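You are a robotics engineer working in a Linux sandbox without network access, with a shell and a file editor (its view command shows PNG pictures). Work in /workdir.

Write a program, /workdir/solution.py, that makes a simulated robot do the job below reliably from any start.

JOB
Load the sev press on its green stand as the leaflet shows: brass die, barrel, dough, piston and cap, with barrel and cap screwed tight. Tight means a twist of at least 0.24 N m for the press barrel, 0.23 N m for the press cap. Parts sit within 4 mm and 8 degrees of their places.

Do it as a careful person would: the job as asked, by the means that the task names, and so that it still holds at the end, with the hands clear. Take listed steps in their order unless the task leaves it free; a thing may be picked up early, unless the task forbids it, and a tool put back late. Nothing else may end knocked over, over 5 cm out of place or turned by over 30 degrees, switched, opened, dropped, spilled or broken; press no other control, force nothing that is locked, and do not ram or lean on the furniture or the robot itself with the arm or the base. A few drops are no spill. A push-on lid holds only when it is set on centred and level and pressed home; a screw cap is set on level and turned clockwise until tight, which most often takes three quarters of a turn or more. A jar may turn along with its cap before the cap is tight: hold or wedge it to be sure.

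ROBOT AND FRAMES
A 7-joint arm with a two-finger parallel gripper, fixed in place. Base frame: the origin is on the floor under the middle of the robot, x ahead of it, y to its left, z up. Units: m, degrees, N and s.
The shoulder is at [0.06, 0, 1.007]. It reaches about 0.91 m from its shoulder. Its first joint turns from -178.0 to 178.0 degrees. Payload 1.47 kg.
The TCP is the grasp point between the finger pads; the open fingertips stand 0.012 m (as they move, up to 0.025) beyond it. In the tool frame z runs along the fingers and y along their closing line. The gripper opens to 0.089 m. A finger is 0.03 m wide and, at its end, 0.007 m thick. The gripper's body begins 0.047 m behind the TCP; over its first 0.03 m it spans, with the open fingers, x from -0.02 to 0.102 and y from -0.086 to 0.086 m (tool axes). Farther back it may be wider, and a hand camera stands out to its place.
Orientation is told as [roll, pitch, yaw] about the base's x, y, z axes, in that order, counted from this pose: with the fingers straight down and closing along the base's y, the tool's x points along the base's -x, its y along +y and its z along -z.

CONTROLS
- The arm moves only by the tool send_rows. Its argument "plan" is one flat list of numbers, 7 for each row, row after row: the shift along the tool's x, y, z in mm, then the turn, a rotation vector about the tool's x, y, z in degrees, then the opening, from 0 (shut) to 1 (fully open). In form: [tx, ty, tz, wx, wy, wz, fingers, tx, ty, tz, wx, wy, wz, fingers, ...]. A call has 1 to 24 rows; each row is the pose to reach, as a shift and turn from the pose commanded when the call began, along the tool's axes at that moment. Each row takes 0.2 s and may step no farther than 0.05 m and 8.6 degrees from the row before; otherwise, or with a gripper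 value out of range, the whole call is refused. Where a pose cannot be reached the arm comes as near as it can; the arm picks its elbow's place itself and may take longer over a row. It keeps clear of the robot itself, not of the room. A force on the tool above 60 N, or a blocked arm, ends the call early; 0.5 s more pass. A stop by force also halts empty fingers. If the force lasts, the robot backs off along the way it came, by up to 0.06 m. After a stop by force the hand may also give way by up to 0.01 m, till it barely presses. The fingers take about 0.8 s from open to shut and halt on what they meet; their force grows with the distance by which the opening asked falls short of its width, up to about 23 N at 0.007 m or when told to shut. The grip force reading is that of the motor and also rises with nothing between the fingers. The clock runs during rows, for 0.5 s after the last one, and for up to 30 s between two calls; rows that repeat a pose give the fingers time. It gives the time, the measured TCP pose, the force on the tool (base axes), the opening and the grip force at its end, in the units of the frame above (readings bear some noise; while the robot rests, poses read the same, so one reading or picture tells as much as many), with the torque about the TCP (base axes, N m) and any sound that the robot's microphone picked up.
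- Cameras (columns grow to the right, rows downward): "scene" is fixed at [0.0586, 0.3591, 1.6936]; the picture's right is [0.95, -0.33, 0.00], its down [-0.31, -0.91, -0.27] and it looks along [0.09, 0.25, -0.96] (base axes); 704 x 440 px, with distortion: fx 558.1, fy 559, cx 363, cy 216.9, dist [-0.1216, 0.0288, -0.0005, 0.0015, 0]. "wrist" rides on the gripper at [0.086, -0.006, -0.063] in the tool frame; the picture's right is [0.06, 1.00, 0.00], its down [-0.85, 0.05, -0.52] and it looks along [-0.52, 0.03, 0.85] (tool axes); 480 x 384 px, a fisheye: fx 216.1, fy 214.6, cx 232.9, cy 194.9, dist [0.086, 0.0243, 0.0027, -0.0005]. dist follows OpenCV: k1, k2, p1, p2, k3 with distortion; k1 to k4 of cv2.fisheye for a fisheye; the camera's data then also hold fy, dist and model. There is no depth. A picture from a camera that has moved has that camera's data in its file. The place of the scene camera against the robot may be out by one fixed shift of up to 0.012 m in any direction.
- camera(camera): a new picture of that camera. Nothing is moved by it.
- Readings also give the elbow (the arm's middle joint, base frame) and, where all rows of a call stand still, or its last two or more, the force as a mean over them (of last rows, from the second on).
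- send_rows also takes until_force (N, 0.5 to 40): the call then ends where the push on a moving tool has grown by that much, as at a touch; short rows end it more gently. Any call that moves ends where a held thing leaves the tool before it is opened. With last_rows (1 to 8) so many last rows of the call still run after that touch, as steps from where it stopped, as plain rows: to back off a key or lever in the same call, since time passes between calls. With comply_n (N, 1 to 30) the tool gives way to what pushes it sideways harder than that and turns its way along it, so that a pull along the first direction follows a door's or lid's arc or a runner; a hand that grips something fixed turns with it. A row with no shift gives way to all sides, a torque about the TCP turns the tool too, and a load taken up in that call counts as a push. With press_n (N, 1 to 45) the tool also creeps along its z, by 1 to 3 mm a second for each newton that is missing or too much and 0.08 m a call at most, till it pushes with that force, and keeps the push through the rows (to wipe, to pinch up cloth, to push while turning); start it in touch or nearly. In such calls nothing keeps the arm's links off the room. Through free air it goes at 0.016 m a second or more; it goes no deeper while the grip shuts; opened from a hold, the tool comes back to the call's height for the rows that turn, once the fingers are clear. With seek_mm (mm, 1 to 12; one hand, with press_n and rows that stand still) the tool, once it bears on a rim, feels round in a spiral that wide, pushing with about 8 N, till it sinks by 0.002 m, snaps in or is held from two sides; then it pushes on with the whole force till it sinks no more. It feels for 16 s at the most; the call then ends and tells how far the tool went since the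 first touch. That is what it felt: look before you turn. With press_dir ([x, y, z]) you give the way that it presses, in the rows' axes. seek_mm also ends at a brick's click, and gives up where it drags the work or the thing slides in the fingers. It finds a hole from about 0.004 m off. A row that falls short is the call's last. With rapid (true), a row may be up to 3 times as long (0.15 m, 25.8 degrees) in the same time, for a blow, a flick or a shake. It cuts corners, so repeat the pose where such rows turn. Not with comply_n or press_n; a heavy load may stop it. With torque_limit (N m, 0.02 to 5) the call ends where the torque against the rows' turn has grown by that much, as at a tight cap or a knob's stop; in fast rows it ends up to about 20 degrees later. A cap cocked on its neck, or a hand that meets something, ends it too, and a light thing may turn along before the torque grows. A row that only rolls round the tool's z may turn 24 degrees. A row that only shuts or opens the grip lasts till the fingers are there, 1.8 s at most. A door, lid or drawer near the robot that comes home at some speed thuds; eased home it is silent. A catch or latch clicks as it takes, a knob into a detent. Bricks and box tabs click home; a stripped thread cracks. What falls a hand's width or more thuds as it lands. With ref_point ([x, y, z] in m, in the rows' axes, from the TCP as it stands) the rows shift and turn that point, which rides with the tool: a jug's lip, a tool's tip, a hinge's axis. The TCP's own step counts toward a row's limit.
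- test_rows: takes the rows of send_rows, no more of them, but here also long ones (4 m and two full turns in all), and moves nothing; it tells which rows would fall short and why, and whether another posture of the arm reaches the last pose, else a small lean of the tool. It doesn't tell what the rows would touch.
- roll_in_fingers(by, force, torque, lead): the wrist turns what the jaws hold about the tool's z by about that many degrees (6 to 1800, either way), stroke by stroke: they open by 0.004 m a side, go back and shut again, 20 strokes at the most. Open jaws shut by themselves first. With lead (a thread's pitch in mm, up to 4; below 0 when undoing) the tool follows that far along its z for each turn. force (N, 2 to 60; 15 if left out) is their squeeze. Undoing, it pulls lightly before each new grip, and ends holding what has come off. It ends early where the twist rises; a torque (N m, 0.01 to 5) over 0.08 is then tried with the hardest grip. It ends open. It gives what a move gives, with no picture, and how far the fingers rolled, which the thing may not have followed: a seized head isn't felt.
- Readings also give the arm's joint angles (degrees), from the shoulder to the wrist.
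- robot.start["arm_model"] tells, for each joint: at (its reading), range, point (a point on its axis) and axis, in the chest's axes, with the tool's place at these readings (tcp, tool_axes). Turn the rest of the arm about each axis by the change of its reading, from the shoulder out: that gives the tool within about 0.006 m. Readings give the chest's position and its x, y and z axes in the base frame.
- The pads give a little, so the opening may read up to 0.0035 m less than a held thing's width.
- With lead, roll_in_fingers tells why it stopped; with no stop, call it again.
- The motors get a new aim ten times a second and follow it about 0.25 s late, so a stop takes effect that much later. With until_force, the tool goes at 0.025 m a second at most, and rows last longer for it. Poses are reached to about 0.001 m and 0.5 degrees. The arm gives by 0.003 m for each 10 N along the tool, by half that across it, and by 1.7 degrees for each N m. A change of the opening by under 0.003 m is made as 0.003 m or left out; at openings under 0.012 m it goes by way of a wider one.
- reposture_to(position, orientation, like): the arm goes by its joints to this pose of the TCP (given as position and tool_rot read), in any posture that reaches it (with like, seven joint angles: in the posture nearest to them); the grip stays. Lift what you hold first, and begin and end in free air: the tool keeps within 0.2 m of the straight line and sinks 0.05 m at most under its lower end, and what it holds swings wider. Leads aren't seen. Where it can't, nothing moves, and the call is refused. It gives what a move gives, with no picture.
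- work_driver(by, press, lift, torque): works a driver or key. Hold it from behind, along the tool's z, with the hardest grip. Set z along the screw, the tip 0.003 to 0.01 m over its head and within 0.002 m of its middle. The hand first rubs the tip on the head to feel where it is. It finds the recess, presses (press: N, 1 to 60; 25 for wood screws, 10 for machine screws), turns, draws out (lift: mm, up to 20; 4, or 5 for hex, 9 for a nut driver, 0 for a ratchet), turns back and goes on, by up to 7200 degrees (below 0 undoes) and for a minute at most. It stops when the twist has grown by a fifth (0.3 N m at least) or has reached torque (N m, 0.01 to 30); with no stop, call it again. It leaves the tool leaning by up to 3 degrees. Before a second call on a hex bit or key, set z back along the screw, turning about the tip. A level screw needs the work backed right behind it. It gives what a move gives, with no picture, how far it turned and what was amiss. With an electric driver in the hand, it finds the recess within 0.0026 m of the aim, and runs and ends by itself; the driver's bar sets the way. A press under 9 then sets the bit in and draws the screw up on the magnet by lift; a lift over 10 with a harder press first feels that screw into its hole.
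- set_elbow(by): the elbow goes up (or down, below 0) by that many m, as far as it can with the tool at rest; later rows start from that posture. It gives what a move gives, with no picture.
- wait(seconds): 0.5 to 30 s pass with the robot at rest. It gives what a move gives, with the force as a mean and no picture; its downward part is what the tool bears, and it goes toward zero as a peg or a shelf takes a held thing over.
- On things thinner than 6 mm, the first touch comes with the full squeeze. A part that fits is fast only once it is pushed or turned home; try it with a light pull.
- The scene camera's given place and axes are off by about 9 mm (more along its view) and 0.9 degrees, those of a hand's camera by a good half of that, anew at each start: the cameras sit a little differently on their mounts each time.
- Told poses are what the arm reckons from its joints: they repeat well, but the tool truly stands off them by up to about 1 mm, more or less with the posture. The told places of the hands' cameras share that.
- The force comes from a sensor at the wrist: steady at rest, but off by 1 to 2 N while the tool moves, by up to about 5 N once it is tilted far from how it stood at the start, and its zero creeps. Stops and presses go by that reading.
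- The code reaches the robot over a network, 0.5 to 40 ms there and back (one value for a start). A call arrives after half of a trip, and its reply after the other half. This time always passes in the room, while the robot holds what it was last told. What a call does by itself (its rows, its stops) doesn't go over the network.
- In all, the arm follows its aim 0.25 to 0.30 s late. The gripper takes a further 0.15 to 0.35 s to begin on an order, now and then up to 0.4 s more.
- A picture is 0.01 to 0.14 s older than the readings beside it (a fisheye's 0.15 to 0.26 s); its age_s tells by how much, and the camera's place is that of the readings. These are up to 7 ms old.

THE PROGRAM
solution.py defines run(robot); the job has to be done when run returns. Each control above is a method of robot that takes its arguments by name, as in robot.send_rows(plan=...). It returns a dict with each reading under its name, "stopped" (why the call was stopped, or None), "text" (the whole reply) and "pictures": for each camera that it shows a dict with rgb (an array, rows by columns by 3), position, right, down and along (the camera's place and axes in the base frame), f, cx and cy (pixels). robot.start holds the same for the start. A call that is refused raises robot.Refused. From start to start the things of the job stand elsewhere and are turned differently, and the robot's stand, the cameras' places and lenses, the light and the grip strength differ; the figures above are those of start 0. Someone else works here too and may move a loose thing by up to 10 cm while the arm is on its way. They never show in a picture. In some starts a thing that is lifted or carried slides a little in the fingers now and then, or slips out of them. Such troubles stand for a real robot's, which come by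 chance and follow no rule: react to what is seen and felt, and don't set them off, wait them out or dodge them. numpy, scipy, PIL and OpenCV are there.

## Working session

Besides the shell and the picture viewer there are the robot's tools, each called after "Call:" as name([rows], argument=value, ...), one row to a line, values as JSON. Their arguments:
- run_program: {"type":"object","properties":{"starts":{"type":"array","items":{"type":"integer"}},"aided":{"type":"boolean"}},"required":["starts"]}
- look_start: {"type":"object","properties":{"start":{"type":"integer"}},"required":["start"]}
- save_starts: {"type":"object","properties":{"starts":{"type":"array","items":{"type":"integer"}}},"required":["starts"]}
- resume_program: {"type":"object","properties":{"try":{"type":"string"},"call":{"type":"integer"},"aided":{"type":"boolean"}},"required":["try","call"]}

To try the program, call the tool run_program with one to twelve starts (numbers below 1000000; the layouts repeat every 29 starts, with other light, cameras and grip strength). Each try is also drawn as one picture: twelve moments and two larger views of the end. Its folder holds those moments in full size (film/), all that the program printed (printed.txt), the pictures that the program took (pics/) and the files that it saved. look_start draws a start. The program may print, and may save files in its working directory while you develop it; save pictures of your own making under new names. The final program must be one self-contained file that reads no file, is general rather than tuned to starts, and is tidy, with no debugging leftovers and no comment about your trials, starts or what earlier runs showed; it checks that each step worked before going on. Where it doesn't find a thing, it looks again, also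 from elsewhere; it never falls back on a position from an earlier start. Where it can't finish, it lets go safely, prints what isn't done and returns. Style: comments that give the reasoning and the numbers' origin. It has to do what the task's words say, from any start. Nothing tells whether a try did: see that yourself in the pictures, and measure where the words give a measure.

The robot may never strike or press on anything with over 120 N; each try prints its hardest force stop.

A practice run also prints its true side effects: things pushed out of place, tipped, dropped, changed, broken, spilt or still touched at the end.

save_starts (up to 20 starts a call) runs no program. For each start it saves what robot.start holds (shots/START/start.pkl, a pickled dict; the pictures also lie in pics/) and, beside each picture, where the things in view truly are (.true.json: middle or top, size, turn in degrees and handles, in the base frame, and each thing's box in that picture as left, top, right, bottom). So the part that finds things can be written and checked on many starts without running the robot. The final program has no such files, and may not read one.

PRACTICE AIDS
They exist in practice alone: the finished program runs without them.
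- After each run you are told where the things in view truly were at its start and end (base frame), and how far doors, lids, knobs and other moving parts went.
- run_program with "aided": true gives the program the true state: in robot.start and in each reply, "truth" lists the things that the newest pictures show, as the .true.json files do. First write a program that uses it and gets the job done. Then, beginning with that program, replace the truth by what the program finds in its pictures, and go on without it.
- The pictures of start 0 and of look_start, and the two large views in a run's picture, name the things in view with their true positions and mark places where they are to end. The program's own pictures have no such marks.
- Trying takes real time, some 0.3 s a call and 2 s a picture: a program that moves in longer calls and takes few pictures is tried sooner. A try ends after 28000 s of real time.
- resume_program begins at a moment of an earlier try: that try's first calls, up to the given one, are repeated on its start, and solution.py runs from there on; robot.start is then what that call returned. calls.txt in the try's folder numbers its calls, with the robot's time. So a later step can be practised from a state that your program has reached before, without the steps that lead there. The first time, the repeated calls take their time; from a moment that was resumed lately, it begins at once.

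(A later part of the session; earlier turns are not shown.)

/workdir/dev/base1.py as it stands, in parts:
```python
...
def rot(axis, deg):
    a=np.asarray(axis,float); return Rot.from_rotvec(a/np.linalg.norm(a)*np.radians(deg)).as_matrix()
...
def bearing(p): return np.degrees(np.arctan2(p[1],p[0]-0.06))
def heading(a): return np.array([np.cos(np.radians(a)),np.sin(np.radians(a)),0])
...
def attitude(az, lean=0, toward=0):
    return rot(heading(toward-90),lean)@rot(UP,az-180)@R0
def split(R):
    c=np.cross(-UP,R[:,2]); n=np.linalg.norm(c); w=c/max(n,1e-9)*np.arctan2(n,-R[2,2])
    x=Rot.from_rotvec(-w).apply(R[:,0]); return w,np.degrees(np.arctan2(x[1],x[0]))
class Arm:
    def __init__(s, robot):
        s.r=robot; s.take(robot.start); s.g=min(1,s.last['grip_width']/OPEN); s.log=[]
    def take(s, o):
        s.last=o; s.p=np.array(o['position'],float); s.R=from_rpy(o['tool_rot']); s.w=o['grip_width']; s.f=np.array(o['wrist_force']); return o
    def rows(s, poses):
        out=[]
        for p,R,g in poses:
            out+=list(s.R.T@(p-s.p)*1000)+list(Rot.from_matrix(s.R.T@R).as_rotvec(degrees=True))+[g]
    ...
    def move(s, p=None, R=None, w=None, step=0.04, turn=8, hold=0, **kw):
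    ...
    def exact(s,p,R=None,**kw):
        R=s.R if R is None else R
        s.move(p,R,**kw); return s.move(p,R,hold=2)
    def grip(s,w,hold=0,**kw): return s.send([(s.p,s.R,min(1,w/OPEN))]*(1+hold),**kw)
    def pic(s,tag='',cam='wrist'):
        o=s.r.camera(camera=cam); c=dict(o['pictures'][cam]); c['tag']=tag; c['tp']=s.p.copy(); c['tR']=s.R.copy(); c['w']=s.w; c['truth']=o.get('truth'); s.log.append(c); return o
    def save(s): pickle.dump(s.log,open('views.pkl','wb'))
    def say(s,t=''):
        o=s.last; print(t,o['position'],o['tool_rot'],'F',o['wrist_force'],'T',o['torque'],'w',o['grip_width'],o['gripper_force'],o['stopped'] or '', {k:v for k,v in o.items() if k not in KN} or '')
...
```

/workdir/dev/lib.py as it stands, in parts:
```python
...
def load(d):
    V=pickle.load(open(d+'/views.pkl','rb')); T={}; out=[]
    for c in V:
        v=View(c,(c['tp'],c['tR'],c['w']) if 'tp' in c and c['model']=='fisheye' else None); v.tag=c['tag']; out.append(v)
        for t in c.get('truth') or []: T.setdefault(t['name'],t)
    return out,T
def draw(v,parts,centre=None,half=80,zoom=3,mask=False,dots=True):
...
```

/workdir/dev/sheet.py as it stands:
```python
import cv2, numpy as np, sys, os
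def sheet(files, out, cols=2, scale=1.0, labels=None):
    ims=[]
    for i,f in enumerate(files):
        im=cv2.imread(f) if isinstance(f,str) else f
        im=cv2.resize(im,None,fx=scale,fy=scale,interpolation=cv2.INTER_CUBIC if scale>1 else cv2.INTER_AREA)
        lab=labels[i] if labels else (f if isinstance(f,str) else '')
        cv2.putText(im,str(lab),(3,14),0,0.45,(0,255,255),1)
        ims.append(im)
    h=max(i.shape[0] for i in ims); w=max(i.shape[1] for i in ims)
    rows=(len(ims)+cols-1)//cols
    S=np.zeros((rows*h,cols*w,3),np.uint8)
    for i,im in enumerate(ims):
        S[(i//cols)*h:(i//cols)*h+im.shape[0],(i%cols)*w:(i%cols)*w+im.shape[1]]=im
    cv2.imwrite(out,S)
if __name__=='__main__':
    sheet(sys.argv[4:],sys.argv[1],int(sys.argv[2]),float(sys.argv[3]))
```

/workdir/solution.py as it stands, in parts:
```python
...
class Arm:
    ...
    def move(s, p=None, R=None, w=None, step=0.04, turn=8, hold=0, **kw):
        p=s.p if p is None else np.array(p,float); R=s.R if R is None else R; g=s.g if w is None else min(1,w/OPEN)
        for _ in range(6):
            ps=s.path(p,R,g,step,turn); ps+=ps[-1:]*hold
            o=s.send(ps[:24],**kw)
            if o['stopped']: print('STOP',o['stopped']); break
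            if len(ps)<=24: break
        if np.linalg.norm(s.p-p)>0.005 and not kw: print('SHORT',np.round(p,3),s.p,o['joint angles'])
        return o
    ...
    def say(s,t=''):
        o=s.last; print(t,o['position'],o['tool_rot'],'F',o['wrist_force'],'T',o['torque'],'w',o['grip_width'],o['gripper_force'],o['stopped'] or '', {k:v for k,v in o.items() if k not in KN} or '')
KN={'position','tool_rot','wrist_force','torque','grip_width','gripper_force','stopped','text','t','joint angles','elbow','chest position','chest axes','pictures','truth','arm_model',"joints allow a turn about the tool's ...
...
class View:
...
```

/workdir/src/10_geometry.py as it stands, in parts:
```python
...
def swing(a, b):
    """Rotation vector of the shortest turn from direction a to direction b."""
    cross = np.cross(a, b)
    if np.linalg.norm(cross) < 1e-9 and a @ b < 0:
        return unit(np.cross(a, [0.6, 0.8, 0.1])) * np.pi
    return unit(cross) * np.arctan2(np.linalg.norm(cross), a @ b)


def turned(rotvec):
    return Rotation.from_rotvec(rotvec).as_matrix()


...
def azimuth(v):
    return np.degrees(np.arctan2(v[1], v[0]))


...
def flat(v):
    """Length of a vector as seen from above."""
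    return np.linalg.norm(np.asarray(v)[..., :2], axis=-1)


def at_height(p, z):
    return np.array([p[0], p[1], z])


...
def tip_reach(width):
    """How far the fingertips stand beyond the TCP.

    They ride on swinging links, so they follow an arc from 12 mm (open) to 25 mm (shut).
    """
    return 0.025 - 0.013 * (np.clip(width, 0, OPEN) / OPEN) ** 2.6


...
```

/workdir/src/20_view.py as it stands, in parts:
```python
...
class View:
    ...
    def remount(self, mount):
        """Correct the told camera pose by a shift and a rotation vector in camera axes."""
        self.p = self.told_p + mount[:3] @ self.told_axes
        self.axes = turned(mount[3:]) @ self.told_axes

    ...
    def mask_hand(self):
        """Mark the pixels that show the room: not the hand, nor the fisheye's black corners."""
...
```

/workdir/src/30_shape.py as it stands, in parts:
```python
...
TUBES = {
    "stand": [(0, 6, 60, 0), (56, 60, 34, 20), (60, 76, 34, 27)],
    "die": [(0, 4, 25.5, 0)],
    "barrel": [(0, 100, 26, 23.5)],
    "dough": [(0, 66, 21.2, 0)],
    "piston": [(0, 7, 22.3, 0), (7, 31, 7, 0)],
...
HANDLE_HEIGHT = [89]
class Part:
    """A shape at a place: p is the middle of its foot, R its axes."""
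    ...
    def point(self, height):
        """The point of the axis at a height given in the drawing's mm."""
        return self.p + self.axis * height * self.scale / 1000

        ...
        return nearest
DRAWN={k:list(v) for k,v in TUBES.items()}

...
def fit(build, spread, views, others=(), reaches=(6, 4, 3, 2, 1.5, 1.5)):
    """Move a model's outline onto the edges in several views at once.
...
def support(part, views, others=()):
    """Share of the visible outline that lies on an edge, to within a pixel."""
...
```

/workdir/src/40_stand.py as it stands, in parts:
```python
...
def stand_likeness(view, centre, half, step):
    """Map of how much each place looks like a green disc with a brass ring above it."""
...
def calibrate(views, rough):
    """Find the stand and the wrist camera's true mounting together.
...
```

```bash
cd /workdir; python3 - <<'E'
import re
s=open('src/30_shape.py').read()
s=s.replace('[(0, 6, 60, 0), (56, 60, 34, 20), (60, 76, 34, 27)]','[(0, 4.3, 61.3, 0), (66, 66.3, 34.4, 19.4), (66.3, 81.9, 34.4, 28)]')
s=s.replace("DRAWN={k:list(v) for k,v in TUBES.items()}","DRAWN={k:list(v) for k,v in TUBES.items()}; DRAWN['stand'][2]=(66,82,34,0)")
open('src/30_shape.py','w').write(s)
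E
cat >> dev/lib.py <<'E'
NAMES={'die':'brass sev die','barrel':'press barrel','dough':'gram flour dough','piston':'press piston','cap':'press cap'}
E
cat > dev/t3.py <<'E'
from lib import *
D={'die':([4,25.5],lambda d:[(0,d[0],d[1],0)]),'barrel':([100,26,23.5],lambda d:[(0,*d)]),'dough':([66,21.2],lambda d:[(0,d[0],d[1],0)]),
'piston':([7,31,22.3,7],lambda d:[(0,d[0],d[2],0),(d[0],d[1],d[3],0)]),
'cap':([12,16,30,27,28,9,4,35,7,89],lambda d:(HANDLE_HEIGHT.__setitem__(0,d[9]),[(0,d[0],d[2],d[3]),(d[0],d[1],d[2],0),(d[1],d[4],d[5],0),(d[4],84,d[6],0),(-d[7],d[7],d[8],0)])[1])}
H={'die':4,'barrel':100,'dough':66,'piston':31,'cap':96.3}
res={k:[] for k in D}; ims=[]
for k in (0,1,2,5,6,11,12,13,15,21,25):
    V,T=load('runs/005_start%d'%k); st,m=calibrate(V[1:12],V[0].lens['S'])
    for v in V[1:]: v.remount(m); v.mask_hand()
    line=''
    for kind,n in NAMES.items():
        t=T[n]; W=[v for v in V if v.tag==n or (v.tag in('ring','lean') and flat(v.p-t['centre'])<0.2)]; nom=np.array(D[kind][0],float); TUBES[kind]=D[kind][1](nom)
        Rs=[np.eye(3)]
        if kind=='barrel': Rs=[rot(UP,t['yaw']+a)@rot([1,0,0],90) for a in range(0,180,10)]
        if kind=='cap': Rs=[rot(UP,t['yaw']+a)@rot([1,0,0],t['tilt']) for a in (0,180)]
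        p=max([Part(kind,np.array(t['centre'])-R[:,2]*H[kind]*st.scale/2000,R,st.scale) for R in Rs],key=lambda p:support(p,W,[st]))
        def build(x):
            TUBES[kind]=D[kind][1](nom+x[6:]); return Part(kind,p.p+x[:3],turned(x[3:6])@p.R,p.scale)
        x=fit(build,[.003,.003,.0001]+[.1 if t['tilt'] else 1e-4]*3+[2]*len(nom),W,[st]); q=build(x)
        res[kind].append(nom+x[6:]); line+=' %s %s %.2f'%(kind,((q.point(H[kind]/2)-t['centre'])*1e3).round(1),support(q,W,[st]))
        if k in(2,11) : ims.append(draw([v for v in W if v.tag==n][0],[q],centre=q.point(H[kind]/2),half=64 if kind in('cap','barrel') else 40,zoom=3 if kind in('cap','barrel') else 4.8))
    print(k,line)
for k in res: print(k,np.median(res[k],0).round(1),np.std(res[k],0).round(1))
sheet(ims,'pics/a.png',5)
E
rm pics/a.png; python3 dev/t3.py
```

```text
0  die [ 0.8 -0.2  0. ] 0.87 barrel [ 0.6 -1.   0.3] 0.93 dough [1.4 0.2 0. ] 0.71 piston [1.2 0.2 0. ] 0.80 cap [0.4 0.2 0.1] 0.85
1  die [ 0.6 -0.5  0. ] 0.91 barrel [0.7 0.2 0.1] 0.69 dough [ 0.3  0.5 -0. ] 0.78 piston [ 0.1 -0.6  0. ] 0.82 cap [0.1 0.1 0.2] 0.84
2  die [0.3 0.3 0.1] 0.87 barrel [0.1 0.8 0.3] 0.88 dough [ 0.6  0.6 -0. ] 0.78 piston [0.  0.7 0. ] 0.73 cap [ 0.6  0.7 -0.1] 0.79
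5  die [-2.1 -0.5  0. ] 0.82 barrel [-1.6  0.8 -0.4] 0.83 dough [-0.7 -1.1 -0. ] 0.70 piston [-1.8  0.1  0. ] 0.80 cap [-1.   0.1  0.1] 0.81
6  die [-0.8  0.7  0. ] 0.77 barrel [ 0.4  1.5 -0.6] 0.81 dough [-0.8  0.8 -0.6] 0.75 piston [-0.5  1.7  0. ] 0.71 cap [0.3 0.9 0.4] 0.81
11  die [-0.3 -0.2  0. ] 0.84 barrel [-0.4 -0.9  0. ] 0.79 dough [0.2 0.1 0. ] 0.72 piston [-0.7  0.1  0. ] 0.80 cap [-0.5 -0.5  0.3] 0.78
12  die [ 0.6 -0.7  0. ] 0.86 barrel [ 0.8 -0.  -0.5] 0.70 dough [ 0.1 -0.1  0. ] 0.71 piston [0.4 0.1 0. ] 0.80 cap [ 0.3 -0.4 -0.8] 0.74
13  die [ 0.  -0.6  0. ] 0.86 barrel [ 0.4 -0.6  0.2] 0.87 dough [ 0.5 -0.5  0. ] 0.76 piston [ 0.3 -0.2  0. ] 0.77 cap [1.  0.3 0.4] 0.75
15  die [ 0.2 -0.6  0. ] 0.91 barrel [-0.1 -0.1  1. ] 0.85 dough [-0.1  0.3 -0.5] 0.70 piston [0.3 0.1 0. ] 0.87 cap [-0.8  0.2 -0.5] 0.75
21  die [-0.9 -1.2  0. ] 0.88 barrel [-0.4  0.   0.5] 0.86 dough [-0.8 -0.9  0. ] 0.74 piston [-0.3 -0.4  0.1] 0.83 cap [-0.8 -1.1  0.1] 0.77
25  die [ 1.  -0.5  0. ] 0.86 barrel [ 1.2 -0.1  1.1] 0.84 dough [0.2 0.1 0. ] 0.78 piston [ 0.4 -0.7  0.1] 0.83 cap [ 1.2 -0.5 -0.1] 0.81
die [ 3.9 25.7] [0.6 0.1]
barrel [99.  25.3 23.4] [0.6 0.2 0.7]
dough [62.7 21.1] [0.7 0.2]
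piston [ 9.5 30.6 22.2  7.4] [0.4 0.5 0.1 0.3]
cap [14.5 14.5 28.9 26.1 27.7  9.2  4.5 34.1  6.8 88.8] [0.4 0.4 0.1 1.1 0.4 1.9 0.7 0.2 0.1 0.8]
```

View /workdir/pics/a.png

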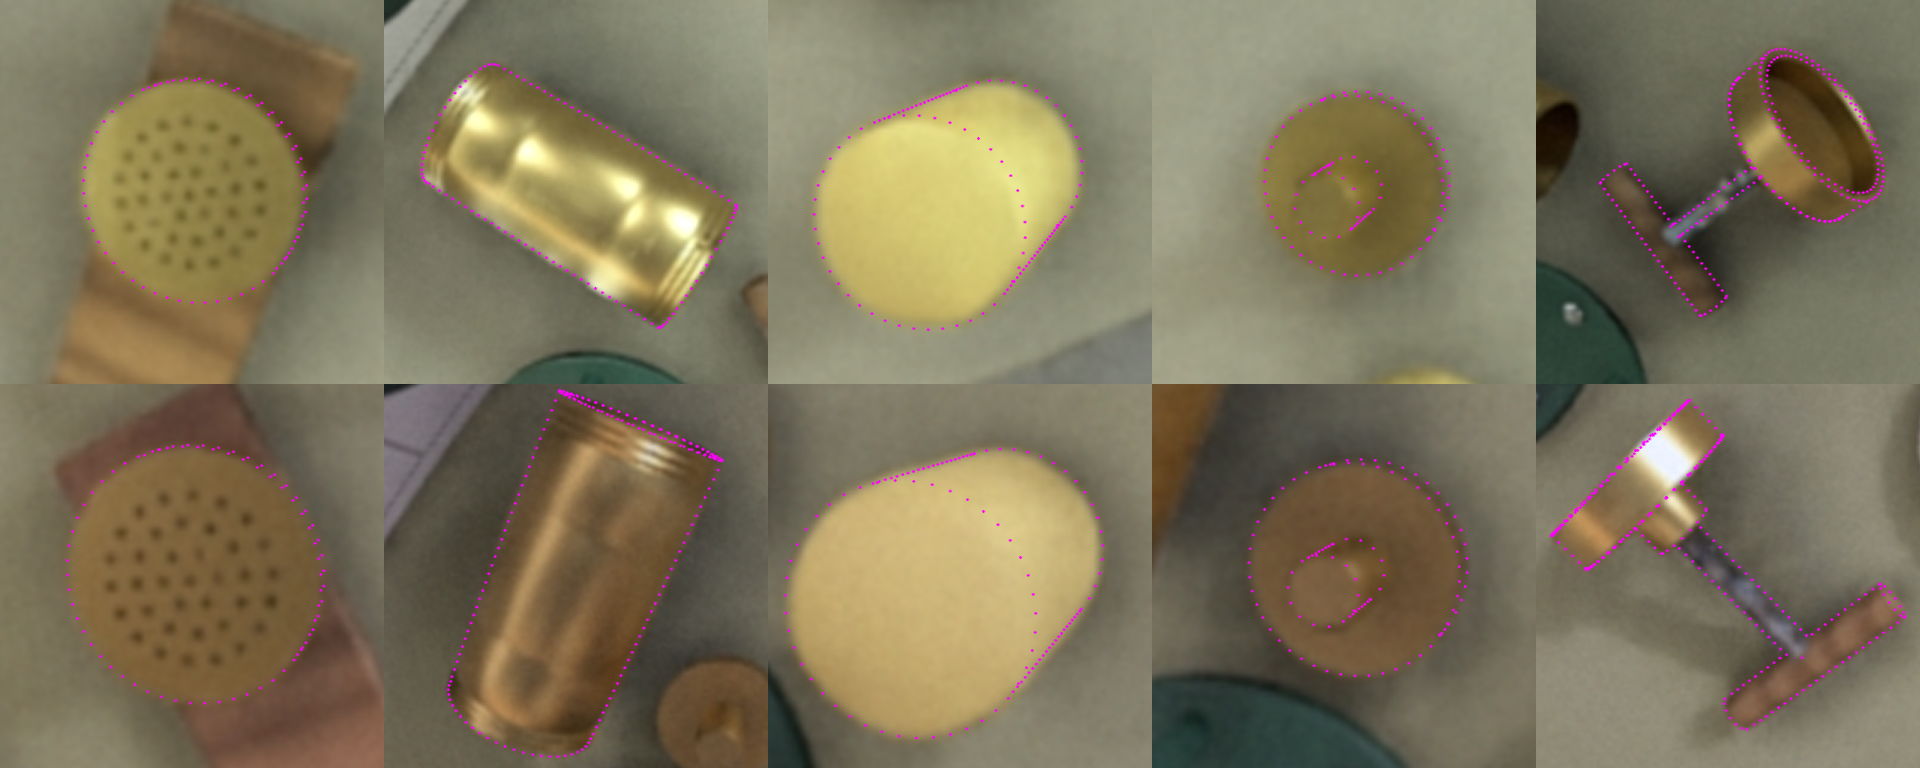

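```bash
cd /workdir; python3 - <<'E'
s=open('src/30_shape.py').read()
a=s.index('    "die"'); b=s.index('}\nHANDLE')
s=s[:a]+'''    "die": [(0, 4, 25.6, 0)],
    "barrel": [(0, 99.5, 25.3, 23.3)],
    "dough": [(1, 64, 21.1, 0)],
    "piston": [(0, 9.5, 22.2, 0), (9.5, 30.8, 7.4, 0)],
    "cap": [(0, 14.2, 29, 26.2), (14.2, 14.5, 29, 0), (14.5, 27.7, 8.5, 0), (27.7, 84, 4.5, 0),
            (-34.2, 34.2, 6.8, 0)],
'''+s[b:]
open('src/30_shape.py','w').write(s)
b=open('dev/base1.py').read()
a=b.index('class Arm')
open('dev/exparm.py','w').write('''
import pickle
R0=FINGERS_DOWN; Rot=Rotation; split=lean_and_side
def from_rpy(rpy): return Rot.from_euler('xyz', rpy, degrees=True).as_matrix() @ R0
NAMES={'die':'brass sev die','barrel':'press barrel','dough':'gram flour dough','piston':'press piston','cap':'press cap'}
HH={'die':4,'barrel':100,'dough':66,'piston':31,'cap':96.3}
np.set_printoptions(precision=4,suppress=True,linewidth=180)
import builtins
LOG=open('log.txt','w')
def print(*a): builtins.print(*a,file=LOG,flush=True)
'''+b[a:]+'''
def view(a,tag=''):
    o=a.pic(tag); v=View(o['pictures']['wrist'],(a.p,a.R,a.w),a.mount)
    for t in o.get('truth') or []: a.T[t['name']]=t
    return v
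def tr(a,k):
    t=a.T[NAMES[k]]; return (t['centre'],t['yaw'],t['tilt'],t['foot_top_z'])
def setup(robot):
    a=Arm(robot); a.mount=np.zeros(6); a.T={t['name']:t for t in robot.start['truth']}
    g,sc=stand_likeness(View(robot.start['pictures']['scene']),SHOULDER,0.8,0.004); S=g.reshape(-1,3)[sc.argmax()]; b=bearing(S)
    W=[]
    a.move(S-0.08*heading(b)+0.31*UP,attitude(b+70,25,b+70),hold=3); W.append(view(a,'over'))
    for k in (140,50,-50,-140):
        a.move(S+0.16*UP,attitude(b+k),hold=3); W.append(view(a,'ring'))
    a.move(S+0.15*UP-0.03*heading(b-70),attitude(b-70,28,b-70),hold=3); W.append(view(a,'lean'))
    a.st,a.mount=calibrate(W,S); print('stand',a.st.p,a.st.scale,a.mount,'ring top',a.st.point(82)); a.W=W
    return a
def see(a,kind):
    t=a.T[NAMES[kind]]; P=at_height(t['centre'],a.st.p[2]); bb=bearing(P); W=[]; st=a.st
    a.move(at_height(a.p,1.0)); a.move(at_height(P-0.05*heading(bb),1.0),attitude(bb-55,20,bb))
    for k in (-55,55):
        a.move(P+0.2*UP-0.05*heading(bb),attitude(bb+k,20,bb),hold=3); W.append(view(a,kind))
    t=a.T[NAMES[kind]]
    Rs=[np.eye(3)]
    if kind=='barrel': Rs=[rot(UP,t['yaw']+a)@rot([1,0,0],90) for a in range(0,180,10)]
    if kind=='cap': Rs=[rot(UP,t['yaw']+a)@rot([1,0,0],t['tilt']) for a in (0,180)]
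    p=max([Part(kind,np.array(t['centre'])-R[:,2]*HH[kind]*st.scale/2000,R,st.scale) for R in Rs],key=lambda p:support(p,W,[st]))
    build=lambda x: Part(kind,p.p+x[:3],turned(x[3:6])@p.R,p.scale)
    q=build(fit(build,[.003,.003,.0001]+[.1 if kind=='cap' else 1e-4]*2+[.1],W,[st])); print('saw',kind,q.point(HH[kind]/2),q.axis,tr(a,kind)); return q
''')
E
cat > dev/exp1.py <<'E'
def do_die(a):
    st=a.st; b=bearing(st.p)
    d=see(a,'die'); az=a.T['die rest']['yaw']+90; az=b+(az-b+90)%180-90; w=0.051*st.scale
    G=d.p+UP*(tip_reach(w)-0.001); R=attitude(az)
    a.exact(G+0.04*UP,R,w=w+0.016); view(a,'pre'); a.exact(G,R); a.grip(0,hold=1); a.say('grip'); a.exact(G+0.12*UP,R); view(a,'held'); print(tr(a,'die'),a.p)
    top=st.point(82); R=attitude(b+40)
    a.exact(top+UP*(tip_reach(w)+0.008),R); view(a,'above'); print(tr(a,'die'),a.p)
    a.move(top+UP*(tip_reach(w)-0.008),R,step=0.001,until_force=3); a.say('touch'); view(a,'touch'); print(tr(a,'die'),a.p)
    a.grip(w+0.012,hold=3); a.say('rel'); a.move(a.p+0.04*UP,hold=2); view(a,'in'); print(tr(a,'die'))
def do_barrel(a):
    st=a.st; b=bearing(st.p); top=st.point(82)
    d=see(a,'barrel'); c=d.point(50); up=d.axis if d.axis@heading(b)<0 else -d.axis; w=0.051*st.scale
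    az=azimuth(-up); R=attitude(az,35,az); G=c-R[:,2]*0.003
    a.exact(G+0.1*UP,R,w=0.08); view(a,'pre'); a.exact(G,R); a.grip(0,hold=1); a.say('grip'); view(a,'grip'); a.exact(G+0.2*UP,R); view(a,'held'); a.say('held'); print(tr(a,'barrel'))
    foot=R.T@(c-up*0.05*st.scale-G); R2=turned(swing(up,UP))@R; R2=rot(UP,b+50-azimuth(R2[:,2]))@R2
    P=top-R2@foot
    a.move(P+0.06*UP,R2); a.exact(P+0.008*UP,R2); view(a,'above'); a.say('above'); print(tr(a,'barrel'),a.last['joint angles'],P)
    a.move(P-0.015*UP,R2,step=0.001,until_force=5); a.say('touch'); view(a,'touch'); print(tr(a,'barrel'))
    a.grip(0.085,hold=2); a.move(a.p-R2[:,2]*0.07,hold=2); view(a,'rel'); print(tr(a,'barrel'))
    R=attitude(b+100); a.move(top+0.16*UP,R,hold=2); view(a,'top'); a.exact(top+0.085*UP*st.scale,R); a.grip(0,hold=1); a.say('grip'); view(a,'g'); print(tr(a,'barrel'))
    for i in range(3):
        o=a.take(a.r.roll_in_fingers(by=360,force=23,torque=0.4,lead=2)); a.say('roll'); view(a,'roll'); print(tr(a,'barrel'),o['t'])
        if o['stopped']: break
    a.grip(0.085); a.move(top+0.18*UP,R,hold=2); view(a,'top'); print(tr(a,'barrel'),tr(a,'die'))
E
cat > dev/run1.py <<'E'
def run(robot):
    a=setup(robot); st=a.st; b=bearing(st.p)
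    try:
        P=st.p-0.13*heading(b)-0.06*heading(b+90)
        a.move(P+0.16*UP,attitude(b+90))
        for w in (0.0888,0.07,0.055,0.04,0.015,0):
            a.exact(P+0.035*UP,attitude(b+90),w=w); a.move(P+0.005*UP,step=0.0014,until_force=3); a.take(robot.wait(seconds=0.5)); print(w,a.w,a.p[2]-st.p[2],tip_reach(a.w),a.f)
        do_die(a); do_barrel(a)
    finally: a.save()
E
cat src/*.py dev/exparm.py dev/exp1.py dev/run1.py > solution.py
```

```text
(no output)
```

Call:
run_program(starts=[7], aided=true)

```text
start 7: the program ran to its end; ended at 237 s after 102 calls; force stops 0; side effects: none; picture: runs/006_start7/film.png
truly, at the start (base frame, m): brass sev die middle [0.057, 0.551, 0.764], turned -140.0 degrees; gram flour dough middle [0.198, 0.664, 0.777], turned -33.0 degrees; press piston middle [0.316, 0.61, 0.759], turned -177.0 degrees; press barrel middle [0.375, 0.47, 0.77], turned 26.0 degrees; press cap middle [0.117, 0.418, 0.762], turned 14.0 degrees; dough saucer middle [0.229, 0.273, 0.747], turned 56.0 degrees
truly, at the end (base frame, m): brass sev die middle [0.215, 0.529, 0.818], turned -68.0 degrees; gram flour dough middle [0.198, 0.664, 0.777], turned -33.0 degrees; press piston middle [0.316, 0.61, 0.759], turned -177.0 degrees; press barrel middle [0.216, 0.531, 0.873], turned -58.0 degrees; press cap middle [0.117, 0.418, 0.762], turned 14.0 degrees; die rest middle [0.02, 0.539, 0.752], turned -67.0 degrees; steel gathiya die middle [-0.02, 0.522, 0.764], turned 23.0 degrees; leaflet middle [0.342, 0.811, 0.875], turned -40.0 degrees; dough saucer middle [0.229, 0.273, 0.747], turned 56.0 degrees; peanut chikki bar middle [-0.027, 0.717, 0.752], turned -36.0 degrees
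truly, parts that move: teal mailer right front ear turns from 90 (shut) to 0 (open) degrees: -0 at the start, -0 to -0 on the way, -0 at the end; teal mailer right inner wall turns from 90 (shut) to 0 (open) degrees: 0 at the start, 0 to 0 on the way, 0 at the end; teal mailer front wall turns from 90 (shut) to 0 (open) degrees: 0 at the start, 0 to 0 on the way, 0 at the end; teal mailer right wall top turns from 90 (shut) to 0 (open) degrees: 0 at the start, 0 to 0 on the way, 0 at the end; teal mailer right outer wall turns from 90 (shut) to 0 (open) degrees: -0 at the start, -0 to -0 on the way, -0 at the end
```

```bash
cd /workdir; D=$(ls -d runs/* | tail -1); cat $D/log.txt; cat > dev/show.py <<'E'
import sys,pickle; from sheet import *
V=pickle.load(open(sys.argv[1]+'/views.pkl','rb'))
if len(sys.argv)<3: print([(i,v['tag']) for i,v in enumerate(V)])
else:
    I=[int(i) for i in sys.argv[2].split(',')]; sheet([V[i]['rgb'][...,::-1].copy() for i in I],'pics/a.png',min(4,len(I)),1.0,['%d %s'%(i,V[i]['tag']) for i in I])
E
python3 dev/show.py $D
```

```text
stand [0.2158 0.5307 0.7425] 1.0438808830479471 [-0.0046  0.0017  0.0047  0.0048 -0.0039 -0.0049] ring top [0.2158 0.5307 0.8281]
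STOP stopped in row 19: the force on the tool changed by as much as was asked; the commanded pose now lies on the row's line, as far along as the tool got
0.0888 0.0887 0.012800035204292959 0.01203802877973934 [-0.1  0.3  0.1]
STOP stopped in row 14: the force on the tool changed by as much as was asked; the commanded pose now lies on the row's line, as far along as the tool got
0.07 0.0699 0.019000035204292942 0.01802233205610254 [-0.4  0.3  0.2]
STOP stopped in row 12: the force on the tool changed by as much as was asked; the commanded pose now lies on the row's line, as far along as the tool got
0.055 0.0548 0.022400035204293012 0.02129405394457489 [-0.3  0.2  0.4]
STOP stopped in row 9: the force on the tool changed by as much as was asked; the commanded pose now lies on the row's line, as far along as the tool got
0.04 0.04 0.02460003520429299 0.023365346838571766 [-0.2  0.1 -0.3]
STOP stopped in row 9: the force on the tool changed by as much as was asked; the commanded pose now lies on the row's line, as far along as the tool got
0.015 0.0148 0.02570003520429298 0.024876760450722086 [-0.4 -0.2  0.1]
STOP stopped in row 10: the force on the tool changed by as much as was asked; the commanded pose now lies on the row's line, as far along as the tool got
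0 0.0 0.02480003520429297 0.025 [ 0.  -0.4  0.3]
saw die [0.0574 0.5514 0.764 ] [-0.  0.  1.] ([0.057, 0.551, 0.764], -140.0, 0, [0.762, 0.766])
grip [0.0566, 0.5515, 0.7825] [0.0, 0.4, -156.8] F [0.1, 0.1, -0.3] T [0.0, 0.0, 0.01] w 0.0536 20.3  {'mean force': [-0.05, 0.01, -0.19]}
([0.058, 0.551, 0.884], -140.0, 1, [0.882, 0.887]) [0.0578 0.5513 0.9029]
([0.216, 0.53, 0.839], -50.0, 1, [0.837, 0.842]) [0.2165 0.53   0.858 ]
STOP stopped in row 10: the force on the tool changed by as much as was asked; the commanded pose now lies on the row's line, as far along as the tool got
touch [0.2158, 0.5309, 0.8514] [0.0, -0.1, -66.3] F [-0.1, -0.1, 0.4] T [-0.01, 0.03, 0.01] w 0.0536 20.2 stopped in row 10: the force on the tool changed by as much as was asked; the commanded pose now lies on the row's line, as far along as the tool got {'stopped in row 10': "the force on the tool changed by as much as was asked; the commanded pose now lies on the row's line, as far along as the tool got"}
([0.216, 0.531, 0.833], -49.0, 1, [0.83, 0.835]) [0.2158 0.5309 0.8514]
rel [0.2158, 0.5309, 0.8514] [0.0, -0.1, -66.3] F [0.1, 0.0, 0.4] T [0.0, 0.02, 0.0] w 0.0653 0.0  {'mean force': [0.02, 0.08, 0.18]}
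([0.215, 0.53, 0.818], -50.0, 0, [0.816, 0.82])
saw barrel [0.3758 0.4706 0.77  ] [0.8988 0.4383 0.    ] ([0.375, 0.47, 0.77], 26.0, 90, [0.743, 0.797])
grip [0.3735, 0.4702, 0.7721] [0.2, 34.9, -154.2] F [-0.2, 0.0, 0.5] T [0.06, -0.07, 0.06] w 0.0545 20.1  {'mean force': [-0.03, -0.25, 0.51]}
held [0.3748, 0.4697, 0.9735] [0.0, 35.2, -154.0] F [0.1, -0.5, -1.9] T [0.03, 0.04, 0.04] w 0.0545 19.2  {'mean force': [0.04, -0.51, -1.76]}
([0.376, 0.47, 0.971], -99.0, 90, [0.944, 0.999])
above [0.2163, 0.529, 0.8897] [0.4, -55.0, 123.5] F [0.8, -0.2, -2.2] T [0.01, 0.07, 0.06] w 0.0545 19.6  {'mean force': [0.93, -0.38, -2.01]}
([0.215, 0.53, 0.888], -57.0, 180, [0.835, 0.94]) [67.2, 14.4, -8.0, 124.9, 83.1, 49.9, 52.2] [0.2171 0.5287 0.882 ]
STOP stopped in row 20: the force on the tool changed by as much as was asked; the commanded pose now lies on the row's line, as far along as the tool got
touch [0.2173, 0.5285, 0.8749] [0.1, -55.3, 123.2] F [0.1, 0.1, 0.2] T [0.02, 0.19, 0.07] w 0.0545 19.9 stopped in row 20: the force on the tool changed by as much as was asked; the commanded pose now lies on the row's line, as far along as the tool got {'stopped in row 20': "the force on the tool changed by as much as was asked; the commanded pose now lies on the row's line, as far along as the tool got"}
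([0.216, 0.53, 0.873], -57.0, 180, [0.82, 0.926])
([0.216, 0.53, 0.873], -57.0, 180, [0.82, 0.925])
grip [0.2161, 0.5304, 0.9158] [-0.1, 0.0, -6.1] F [-0.7, 0.2, -0.3] T [0.01, -0.08, 0.0] w 0.0539 20.0  {'mean force': [-0.38, -0.01, -0.13]}
([0.216, 0.53, 0.873], -57.0, 180, [0.82, 0.925])
roll [0.2155, 0.5308, 0.9149] [-0.1, -0.2, 173.7] F [-0.4, -0.2, -0.1] T [0.03, -0.05, 0.0] w 0.0687 0.1  {'mean force': [-0.31, -0.17, -0.03], 'fingers rolled': 360.0, 'strokes': 3}
([0.216, 0.531, 0.873], -57.0, 180, [0.82, 0.925]) 172.2
roll [0.2171, 0.5307, 0.9145] [-0.2, -0.6, 174.0] F [-0.3, 0.0, -0.1] T [-0.01, -0.04, 0.0] w 0.0687 0.0  {'mean force': [-0.35, -0.08, 0.35], 'fingers rolled': 360.0, 'strokes': 3}
([0.216, 0.531, 0.873], -58.0, 180, [0.82, 0.925]) 200.1
roll [0.2169, 0.5312, 0.9149] [-0.3, -0.6, 174.1] F [0.0, -0.2, 0.1] T [0.03, 0.01, 0.0] w 0.0687 0.0  {'mean force': [-0.04, -0.25, 0.34], 'fingers rolled': 360.0, 'strokes': 3}
([0.216, 0.531, 0.873], -58.0, 180, [0.82, 0.925]) 228.8
([0.216, 0.531, 0.873], -58.0, 180, [0.82, 0.925]) ([0.215, 0.529, 0.818], -68.0, 0, [0.816, 0.82])
[(0, 'over'), (1, 'ring'), (2, 'ring'), (3, 'ring'), (4, 'ring'), (5, 'lean'), (6, 'die'), (7, 'die'), (8, 'pre'), (9, 'held'), (10, 'above'), (11, 'touch'), (12, 'in'), (13, 'barrel'), (14, 'barrel'), (15, 'pre'), (16, 'grip'), (17, 'held'), (18, 'above'), (19, 'touch'), (20, 'rel'), (21, 'top'), (22, 'g'), (23, 'roll'), (24, 'roll'), (25, 'roll'), (26, 'top')]
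```

```bash
cd /workdir; python3 dev/show.py runs/006_start7 9,11,12,15,17,18,20,21
```

```text
(no output)
```

View /workdir/pics/a.png

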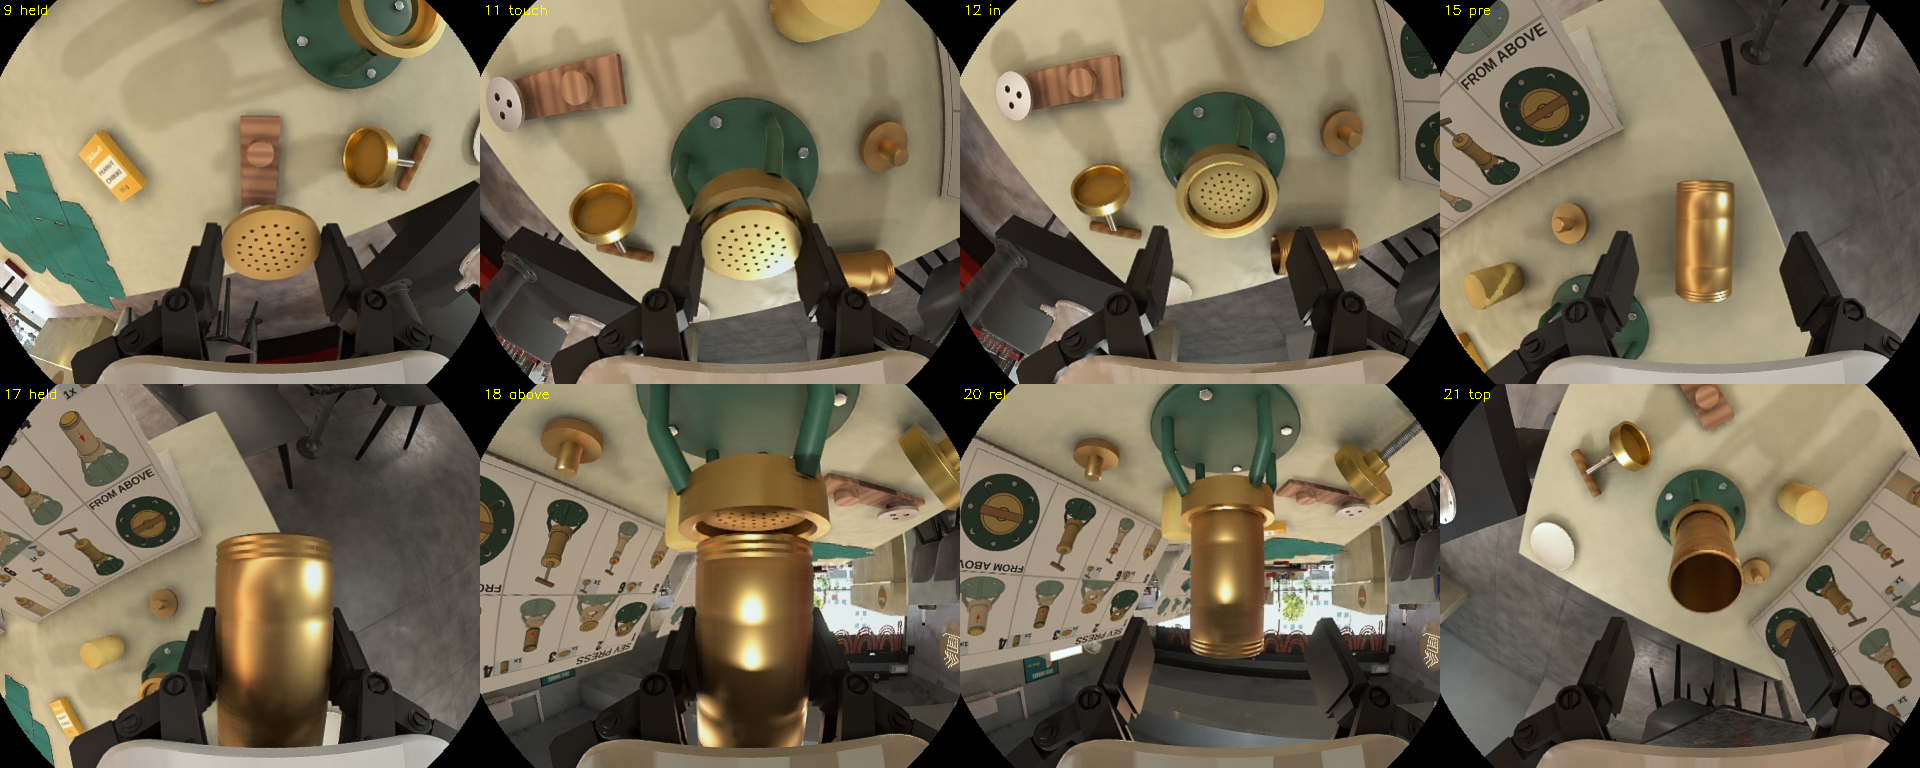

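```bash
cd /workdir; sed -i 's/def do_barrel(a):/def do_barrel(a,sg=1,looks=False):/; s/up=d.axis if d.axis@heading(b)<0 else -d.axis; w=0.051\*st.scale/up=sg*(d.axis if d.axis@heading(b)<0 else -d.axis); w=0.051*st.scale/' dev/exp1.py
python3 - <<'E'
s=open('/workdir/dev/exp1.py').read()
s=s.replace("    az=azimuth(-up); R=attitude(az,35,az);","""    if looks:
        for k in (90,-90):
            az=azimuth(up)+k; a.exact(c+0.045*UP-0.02*heading(az),attitude(az,20,az)); view(a,'side')
            for e in (1,-1):
                a.exact(c+0.045*UP-0.03*heading(az)+e*0.05*up,attitude(az,30,az)); view(a,'end')
            a.move(c+0.15*UP)
    az=azimuth(-up); R=attitude(az,35,az) if sg>0 else attitude(az+180,15,az)
   """)
open('/workdir/dev/exp1.py','w').write(s)
E
cat > dev/run1.py <<'E'
def run(robot):
    a=setup(robot); st=a.st; b=bearing(st.p)
    try:
        do_die(a); do_barrel(a,-1,True)
    finally: a.save()
E
sed -i "s/o\['stopped'\] or '', {k:v for k,v in o.items() if k not in KN}/(o['stopped'] or '')[:150], {k:v for k,v in o.items() if k not in KN and not k.startswith('stopped')}/; s/print('STOP',o\['stopped'\])/print('STOP',o['stopped'][:50])/" dev/exparm.py
cat src/*.py dev/exparm.py dev/exp1.py dev/run1.py > solution.py
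```

```text
(no output)
```

Call:
run_program(starts=[7], aided=true)

```text
start 7: the program ran to its end; ended at 129 s after 92 calls; force stops 0; side effects: none; picture: runs/007_start7/film.png
truly, at the start (base frame, m): brass sev die middle [0.057, 0.551, 0.764], turned -140.0 degrees; gram flour dough middle [0.198, 0.664, 0.777], turned -33.0 degrees; press piston middle [0.316, 0.61, 0.759], turned -177.0 degrees; press barrel middle [0.375, 0.47, 0.77], turned 26.0 degrees; press cap middle [0.117, 0.418, 0.762], turned 14.0 degrees; dough saucer middle [0.229, 0.273, 0.747], turned 56.0 degrees
truly, at the end (base frame, m): brass sev die middle [0.215, 0.531, 0.818], turned -53.0 degrees; gram flour dough middle [0.198, 0.664, 0.777], turned -33.0 degrees; press piston middle [0.316, 0.61, 0.759], turned -177.0 degrees; press barrel middle [0.468, 0.529, 0.77], turned -63.0 degrees; press cap middle [0.117, 0.418, 0.762], turned 14.0 degrees; die rest middle [0.02, 0.539, 0.752], turned -67.0 degrees; steel gathiya die middle [-0.02, 0.522, 0.764], turned 23.0 degrees; leaflet middle [0.342, 0.811, 0.875], turned -40.0 degrees; dough saucer middle [0.229, 0.273, 0.747], turned 56.0 degrees; peanut chikki bar middle [-0.027, 0.717, 0.752], turned -36.0 degrees
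truly, parts that move: teal mailer right front ear turns from 90 (shut) to 0 (open) degrees: -0 at the start, -0 to -0 on the way, -0 at the end; teal mailer right inner wall turns from 90 (shut) to 0 (open) degrees: 0 at the start, 0 to 0 on the way, 0 at the end; teal mailer front wall turns from 90 (shut) to 0 (open) degrees: 0 at the start, 0 to 0 on the way, 0 at the end; teal mailer right wall top turns from 90 (shut) to 0 (open) degrees: 0 at the start, 0 to 0 on the way, 0 at the end; teal mailer right outer wall turns from 90 (shut) to 0 (open) degrees: -0 at the start, -0 to -0 on the way, -0 at the end
```

```bash
cd /workdir; D=$(ls -d runs/* | tail -1); sed -n '/saw barrel/,$p' $D/log.txt;  python3 dev/show.py $D 15,16,17,21,18,19,20,23
```

```text
saw barrel [0.3757 0.4706 0.77  ] [0.898  0.4401 0.    ] ([0.375, 0.47, 0.77], 26.0, 90, [0.743, 0.797])
grip [0.3764, 0.4707, 0.7733] [-0.4, -14.9, -153.8] F [0.0, 0.3, 0.0] T [-0.05, 0.02, 0.01] w 0.0 15.0  {'mean force': [0.0, 0.38, -0.15]}
held [0.3766, 0.4711, 0.9728] [0.1, -15.0, -154.0] F [-0.1, 0.3, -0.1] T [-0.05, 0.01, 0.02] w 0.0 14.4  {'mean force': [0.02, 0.23, 0.04]}
([0.468, 0.529, 0.77], -63.0, 90, [0.737, 0.802])
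above [0.2164, 0.5286, 0.8888] [0.1, 75.1, -56.3] F [1.3, -0.1, 0.3] T [-0.04, 0.02, 0.15] w 0.0 14.5  {'mean force': [1.34, -0.09, 0.25]}
([0.468, 0.529, 0.77], -63.0, 90, [0.737, 0.802]) [69.4, 22.1, -18.2, 126.7, 101.2, 73.0, -145.9] [0.2174 0.5283 0.8809]
touch [0.2176, 0.5274, 0.8659] [-0.6, 74.9, -57.0] F [1.1, 0.3, 0.3] T [-0.06, 0.02, 0.15] w 0.0 15.4  
([0.468, 0.529, 0.77], -63.0, 90, [0.737, 0.802])
([0.468, 0.529, 0.77], -63.0, 90, [0.737, 0.802])
grip [0.2161, 0.5309, 0.917] [-0.2, -0.2, -6.5] F [0.0, -0.3, 0.2] T [0.03, 0.01, 0.01] w 0.0 11.5  {'mean force': [0.0, -0.03, -0.04]}
([0.468, 0.529, 0.77], -63.0, 90, [0.737, 0.802])
roll [0.2161, 0.5309, 0.917] [-0.2, -0.2, -6.5] F [0.2, 0.1, -0.1] T [-0.03, 0.04, 0.0] w 0.0 11.5 the jaws are shut, and hold nothing {'mean force': [0.03, -0.13, 0.02], 'fingers rolled': 0.0, 'strokes': 0}
([0.468, 0.529, 0.77], -63.0, 90, [0.737, 0.802]) 125.7
([0.468, 0.529, 0.77], -63.0, 90, [0.737, 0.802]) ([0.215, 0.531, 0.818], -53.0, 0, [0.816, 0.82])
```

View /workdir/pics/a.png

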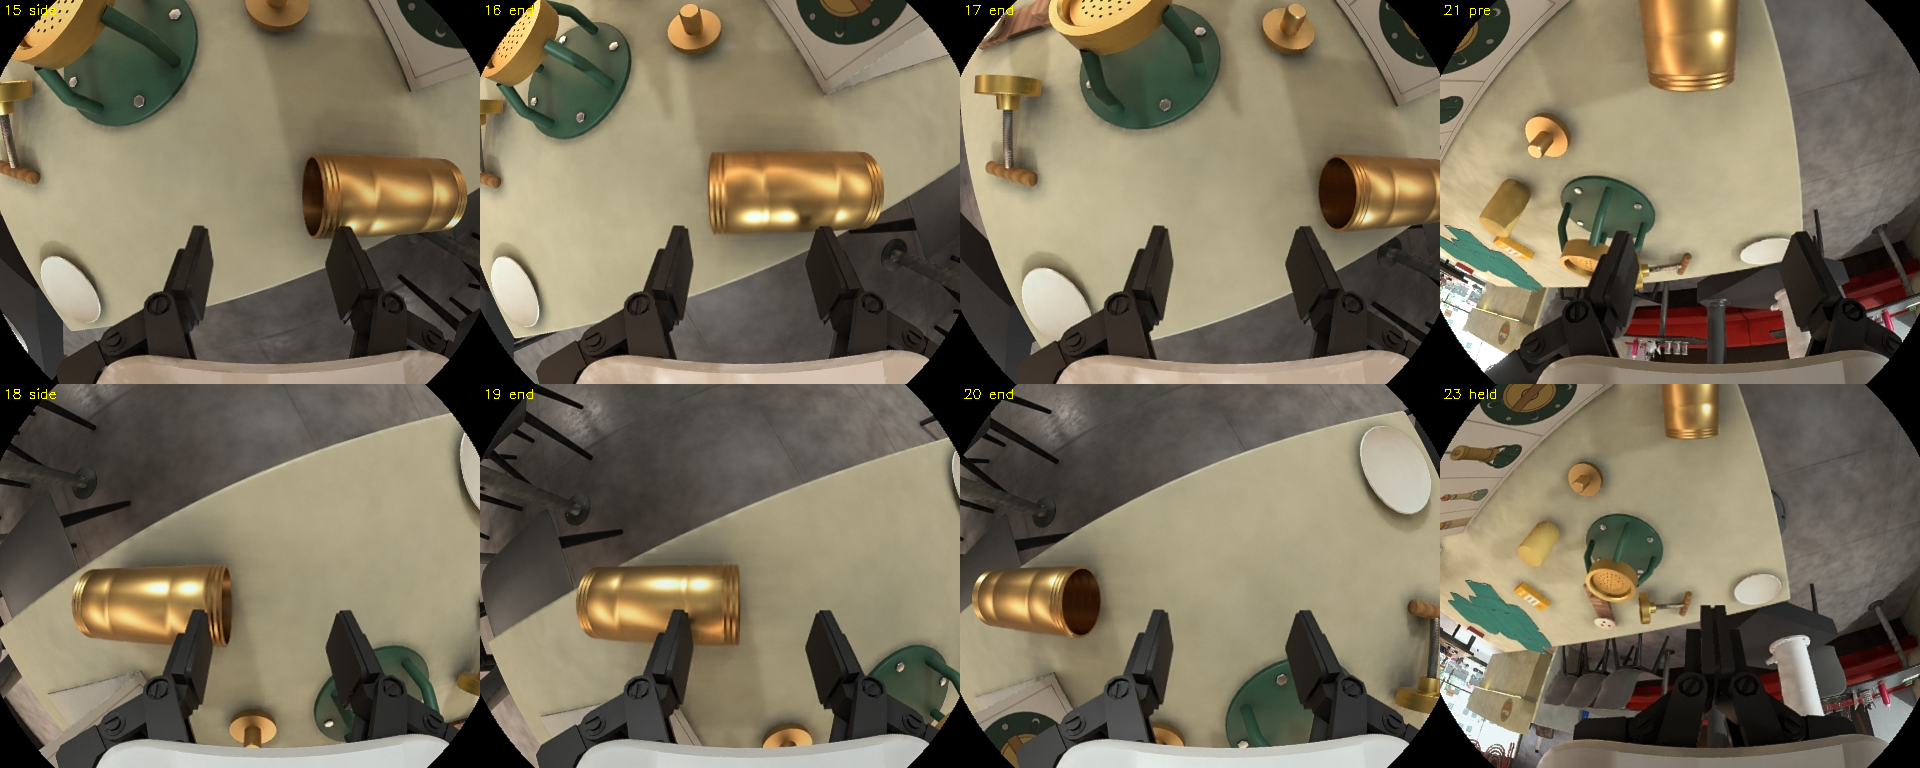

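```bash
cd /workdir; sed -i 's/az=azimuth(up)+k; a.exact(c+0.045\*UP-0.02\*heading(az),attitude(az,20,az))/az=azimuth(up)+k; a.move(c+0.15*UP,attitude(az,20,az)); a.exact(c+0.045*UP-0.02*heading(az),attitude(az,20,az))/' dev/exp1.py
cat src/*.py dev/exparm.py dev/exp1.py dev/run1.py > solution.py
```

```text
(no output)
```

Call:
run_program(starts=[7], aided=true)

```text
start 7: the program ran to its end; ended at 209 s after 99 calls; force stops 0; side effects: none; picture: runs/008_start7/film.png
truly, at the start (base frame, m): brass sev die middle [0.057, 0.551, 0.764], turned -140.0 degrees; gram flour dough middle [0.198, 0.664, 0.777], turned -33.0 degrees; press piston middle [0.316, 0.61, 0.759], turned -177.0 degrees; press barrel middle [0.375, 0.47, 0.77], turned 26.0 degrees; press cap middle [0.117, 0.418, 0.762], turned 14.0 degrees; dough saucer middle [0.229, 0.273, 0.747], turned 56.0 degrees
truly, at the end (base frame, m): brass sev die middle [0.215, 0.529, 0.818], turned -71.0 degrees; gram flour dough middle [0.198, 0.664, 0.777], turned -33.0 degrees; press piston middle [0.316, 0.61, 0.759], turned -177.0 degrees; press barrel middle [0.216, 0.531, 0.873], turned -39.0 degrees; press cap middle [0.117, 0.418, 0.762], turned 14.0 degrees; die rest middle [0.02, 0.539, 0.752], turned -67.0 degrees; steel gathiya die middle [-0.02, 0.522, 0.764], turned 23.0 degrees; leaflet middle [0.342, 0.811, 0.875], turned -40.0 degrees; dough saucer middle [0.229, 0.273, 0.747], turned 56.0 degrees; peanut chikki bar middle [-0.027, 0.717, 0.752], turned -36.0 degrees
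truly, parts that move: teal mailer right front ear turns from 90 (shut) to 0 (open) degrees: -0 at the start, -0 to -0 on the way, -0 at the end; teal mailer right inner wall turns from 90 (shut) to 0 (open) degrees: 0 at the start, 0 to 0 on the way, 0 at the end; teal mailer front wall turns from 90 (shut) to 0 (open) degrees: 0 at the start, 0 to 0 on the way, 0 at the end; teal mailer right wall top turns from 90 (shut) to 0 (open) degrees: 0 at the start, 0 to 0 on the way, 0 at the end; teal mailer right outer wall turns from 90 (shut) to 0 (open) degrees: -0 at the start, -0 to -0 on the way, -0 at the end
```

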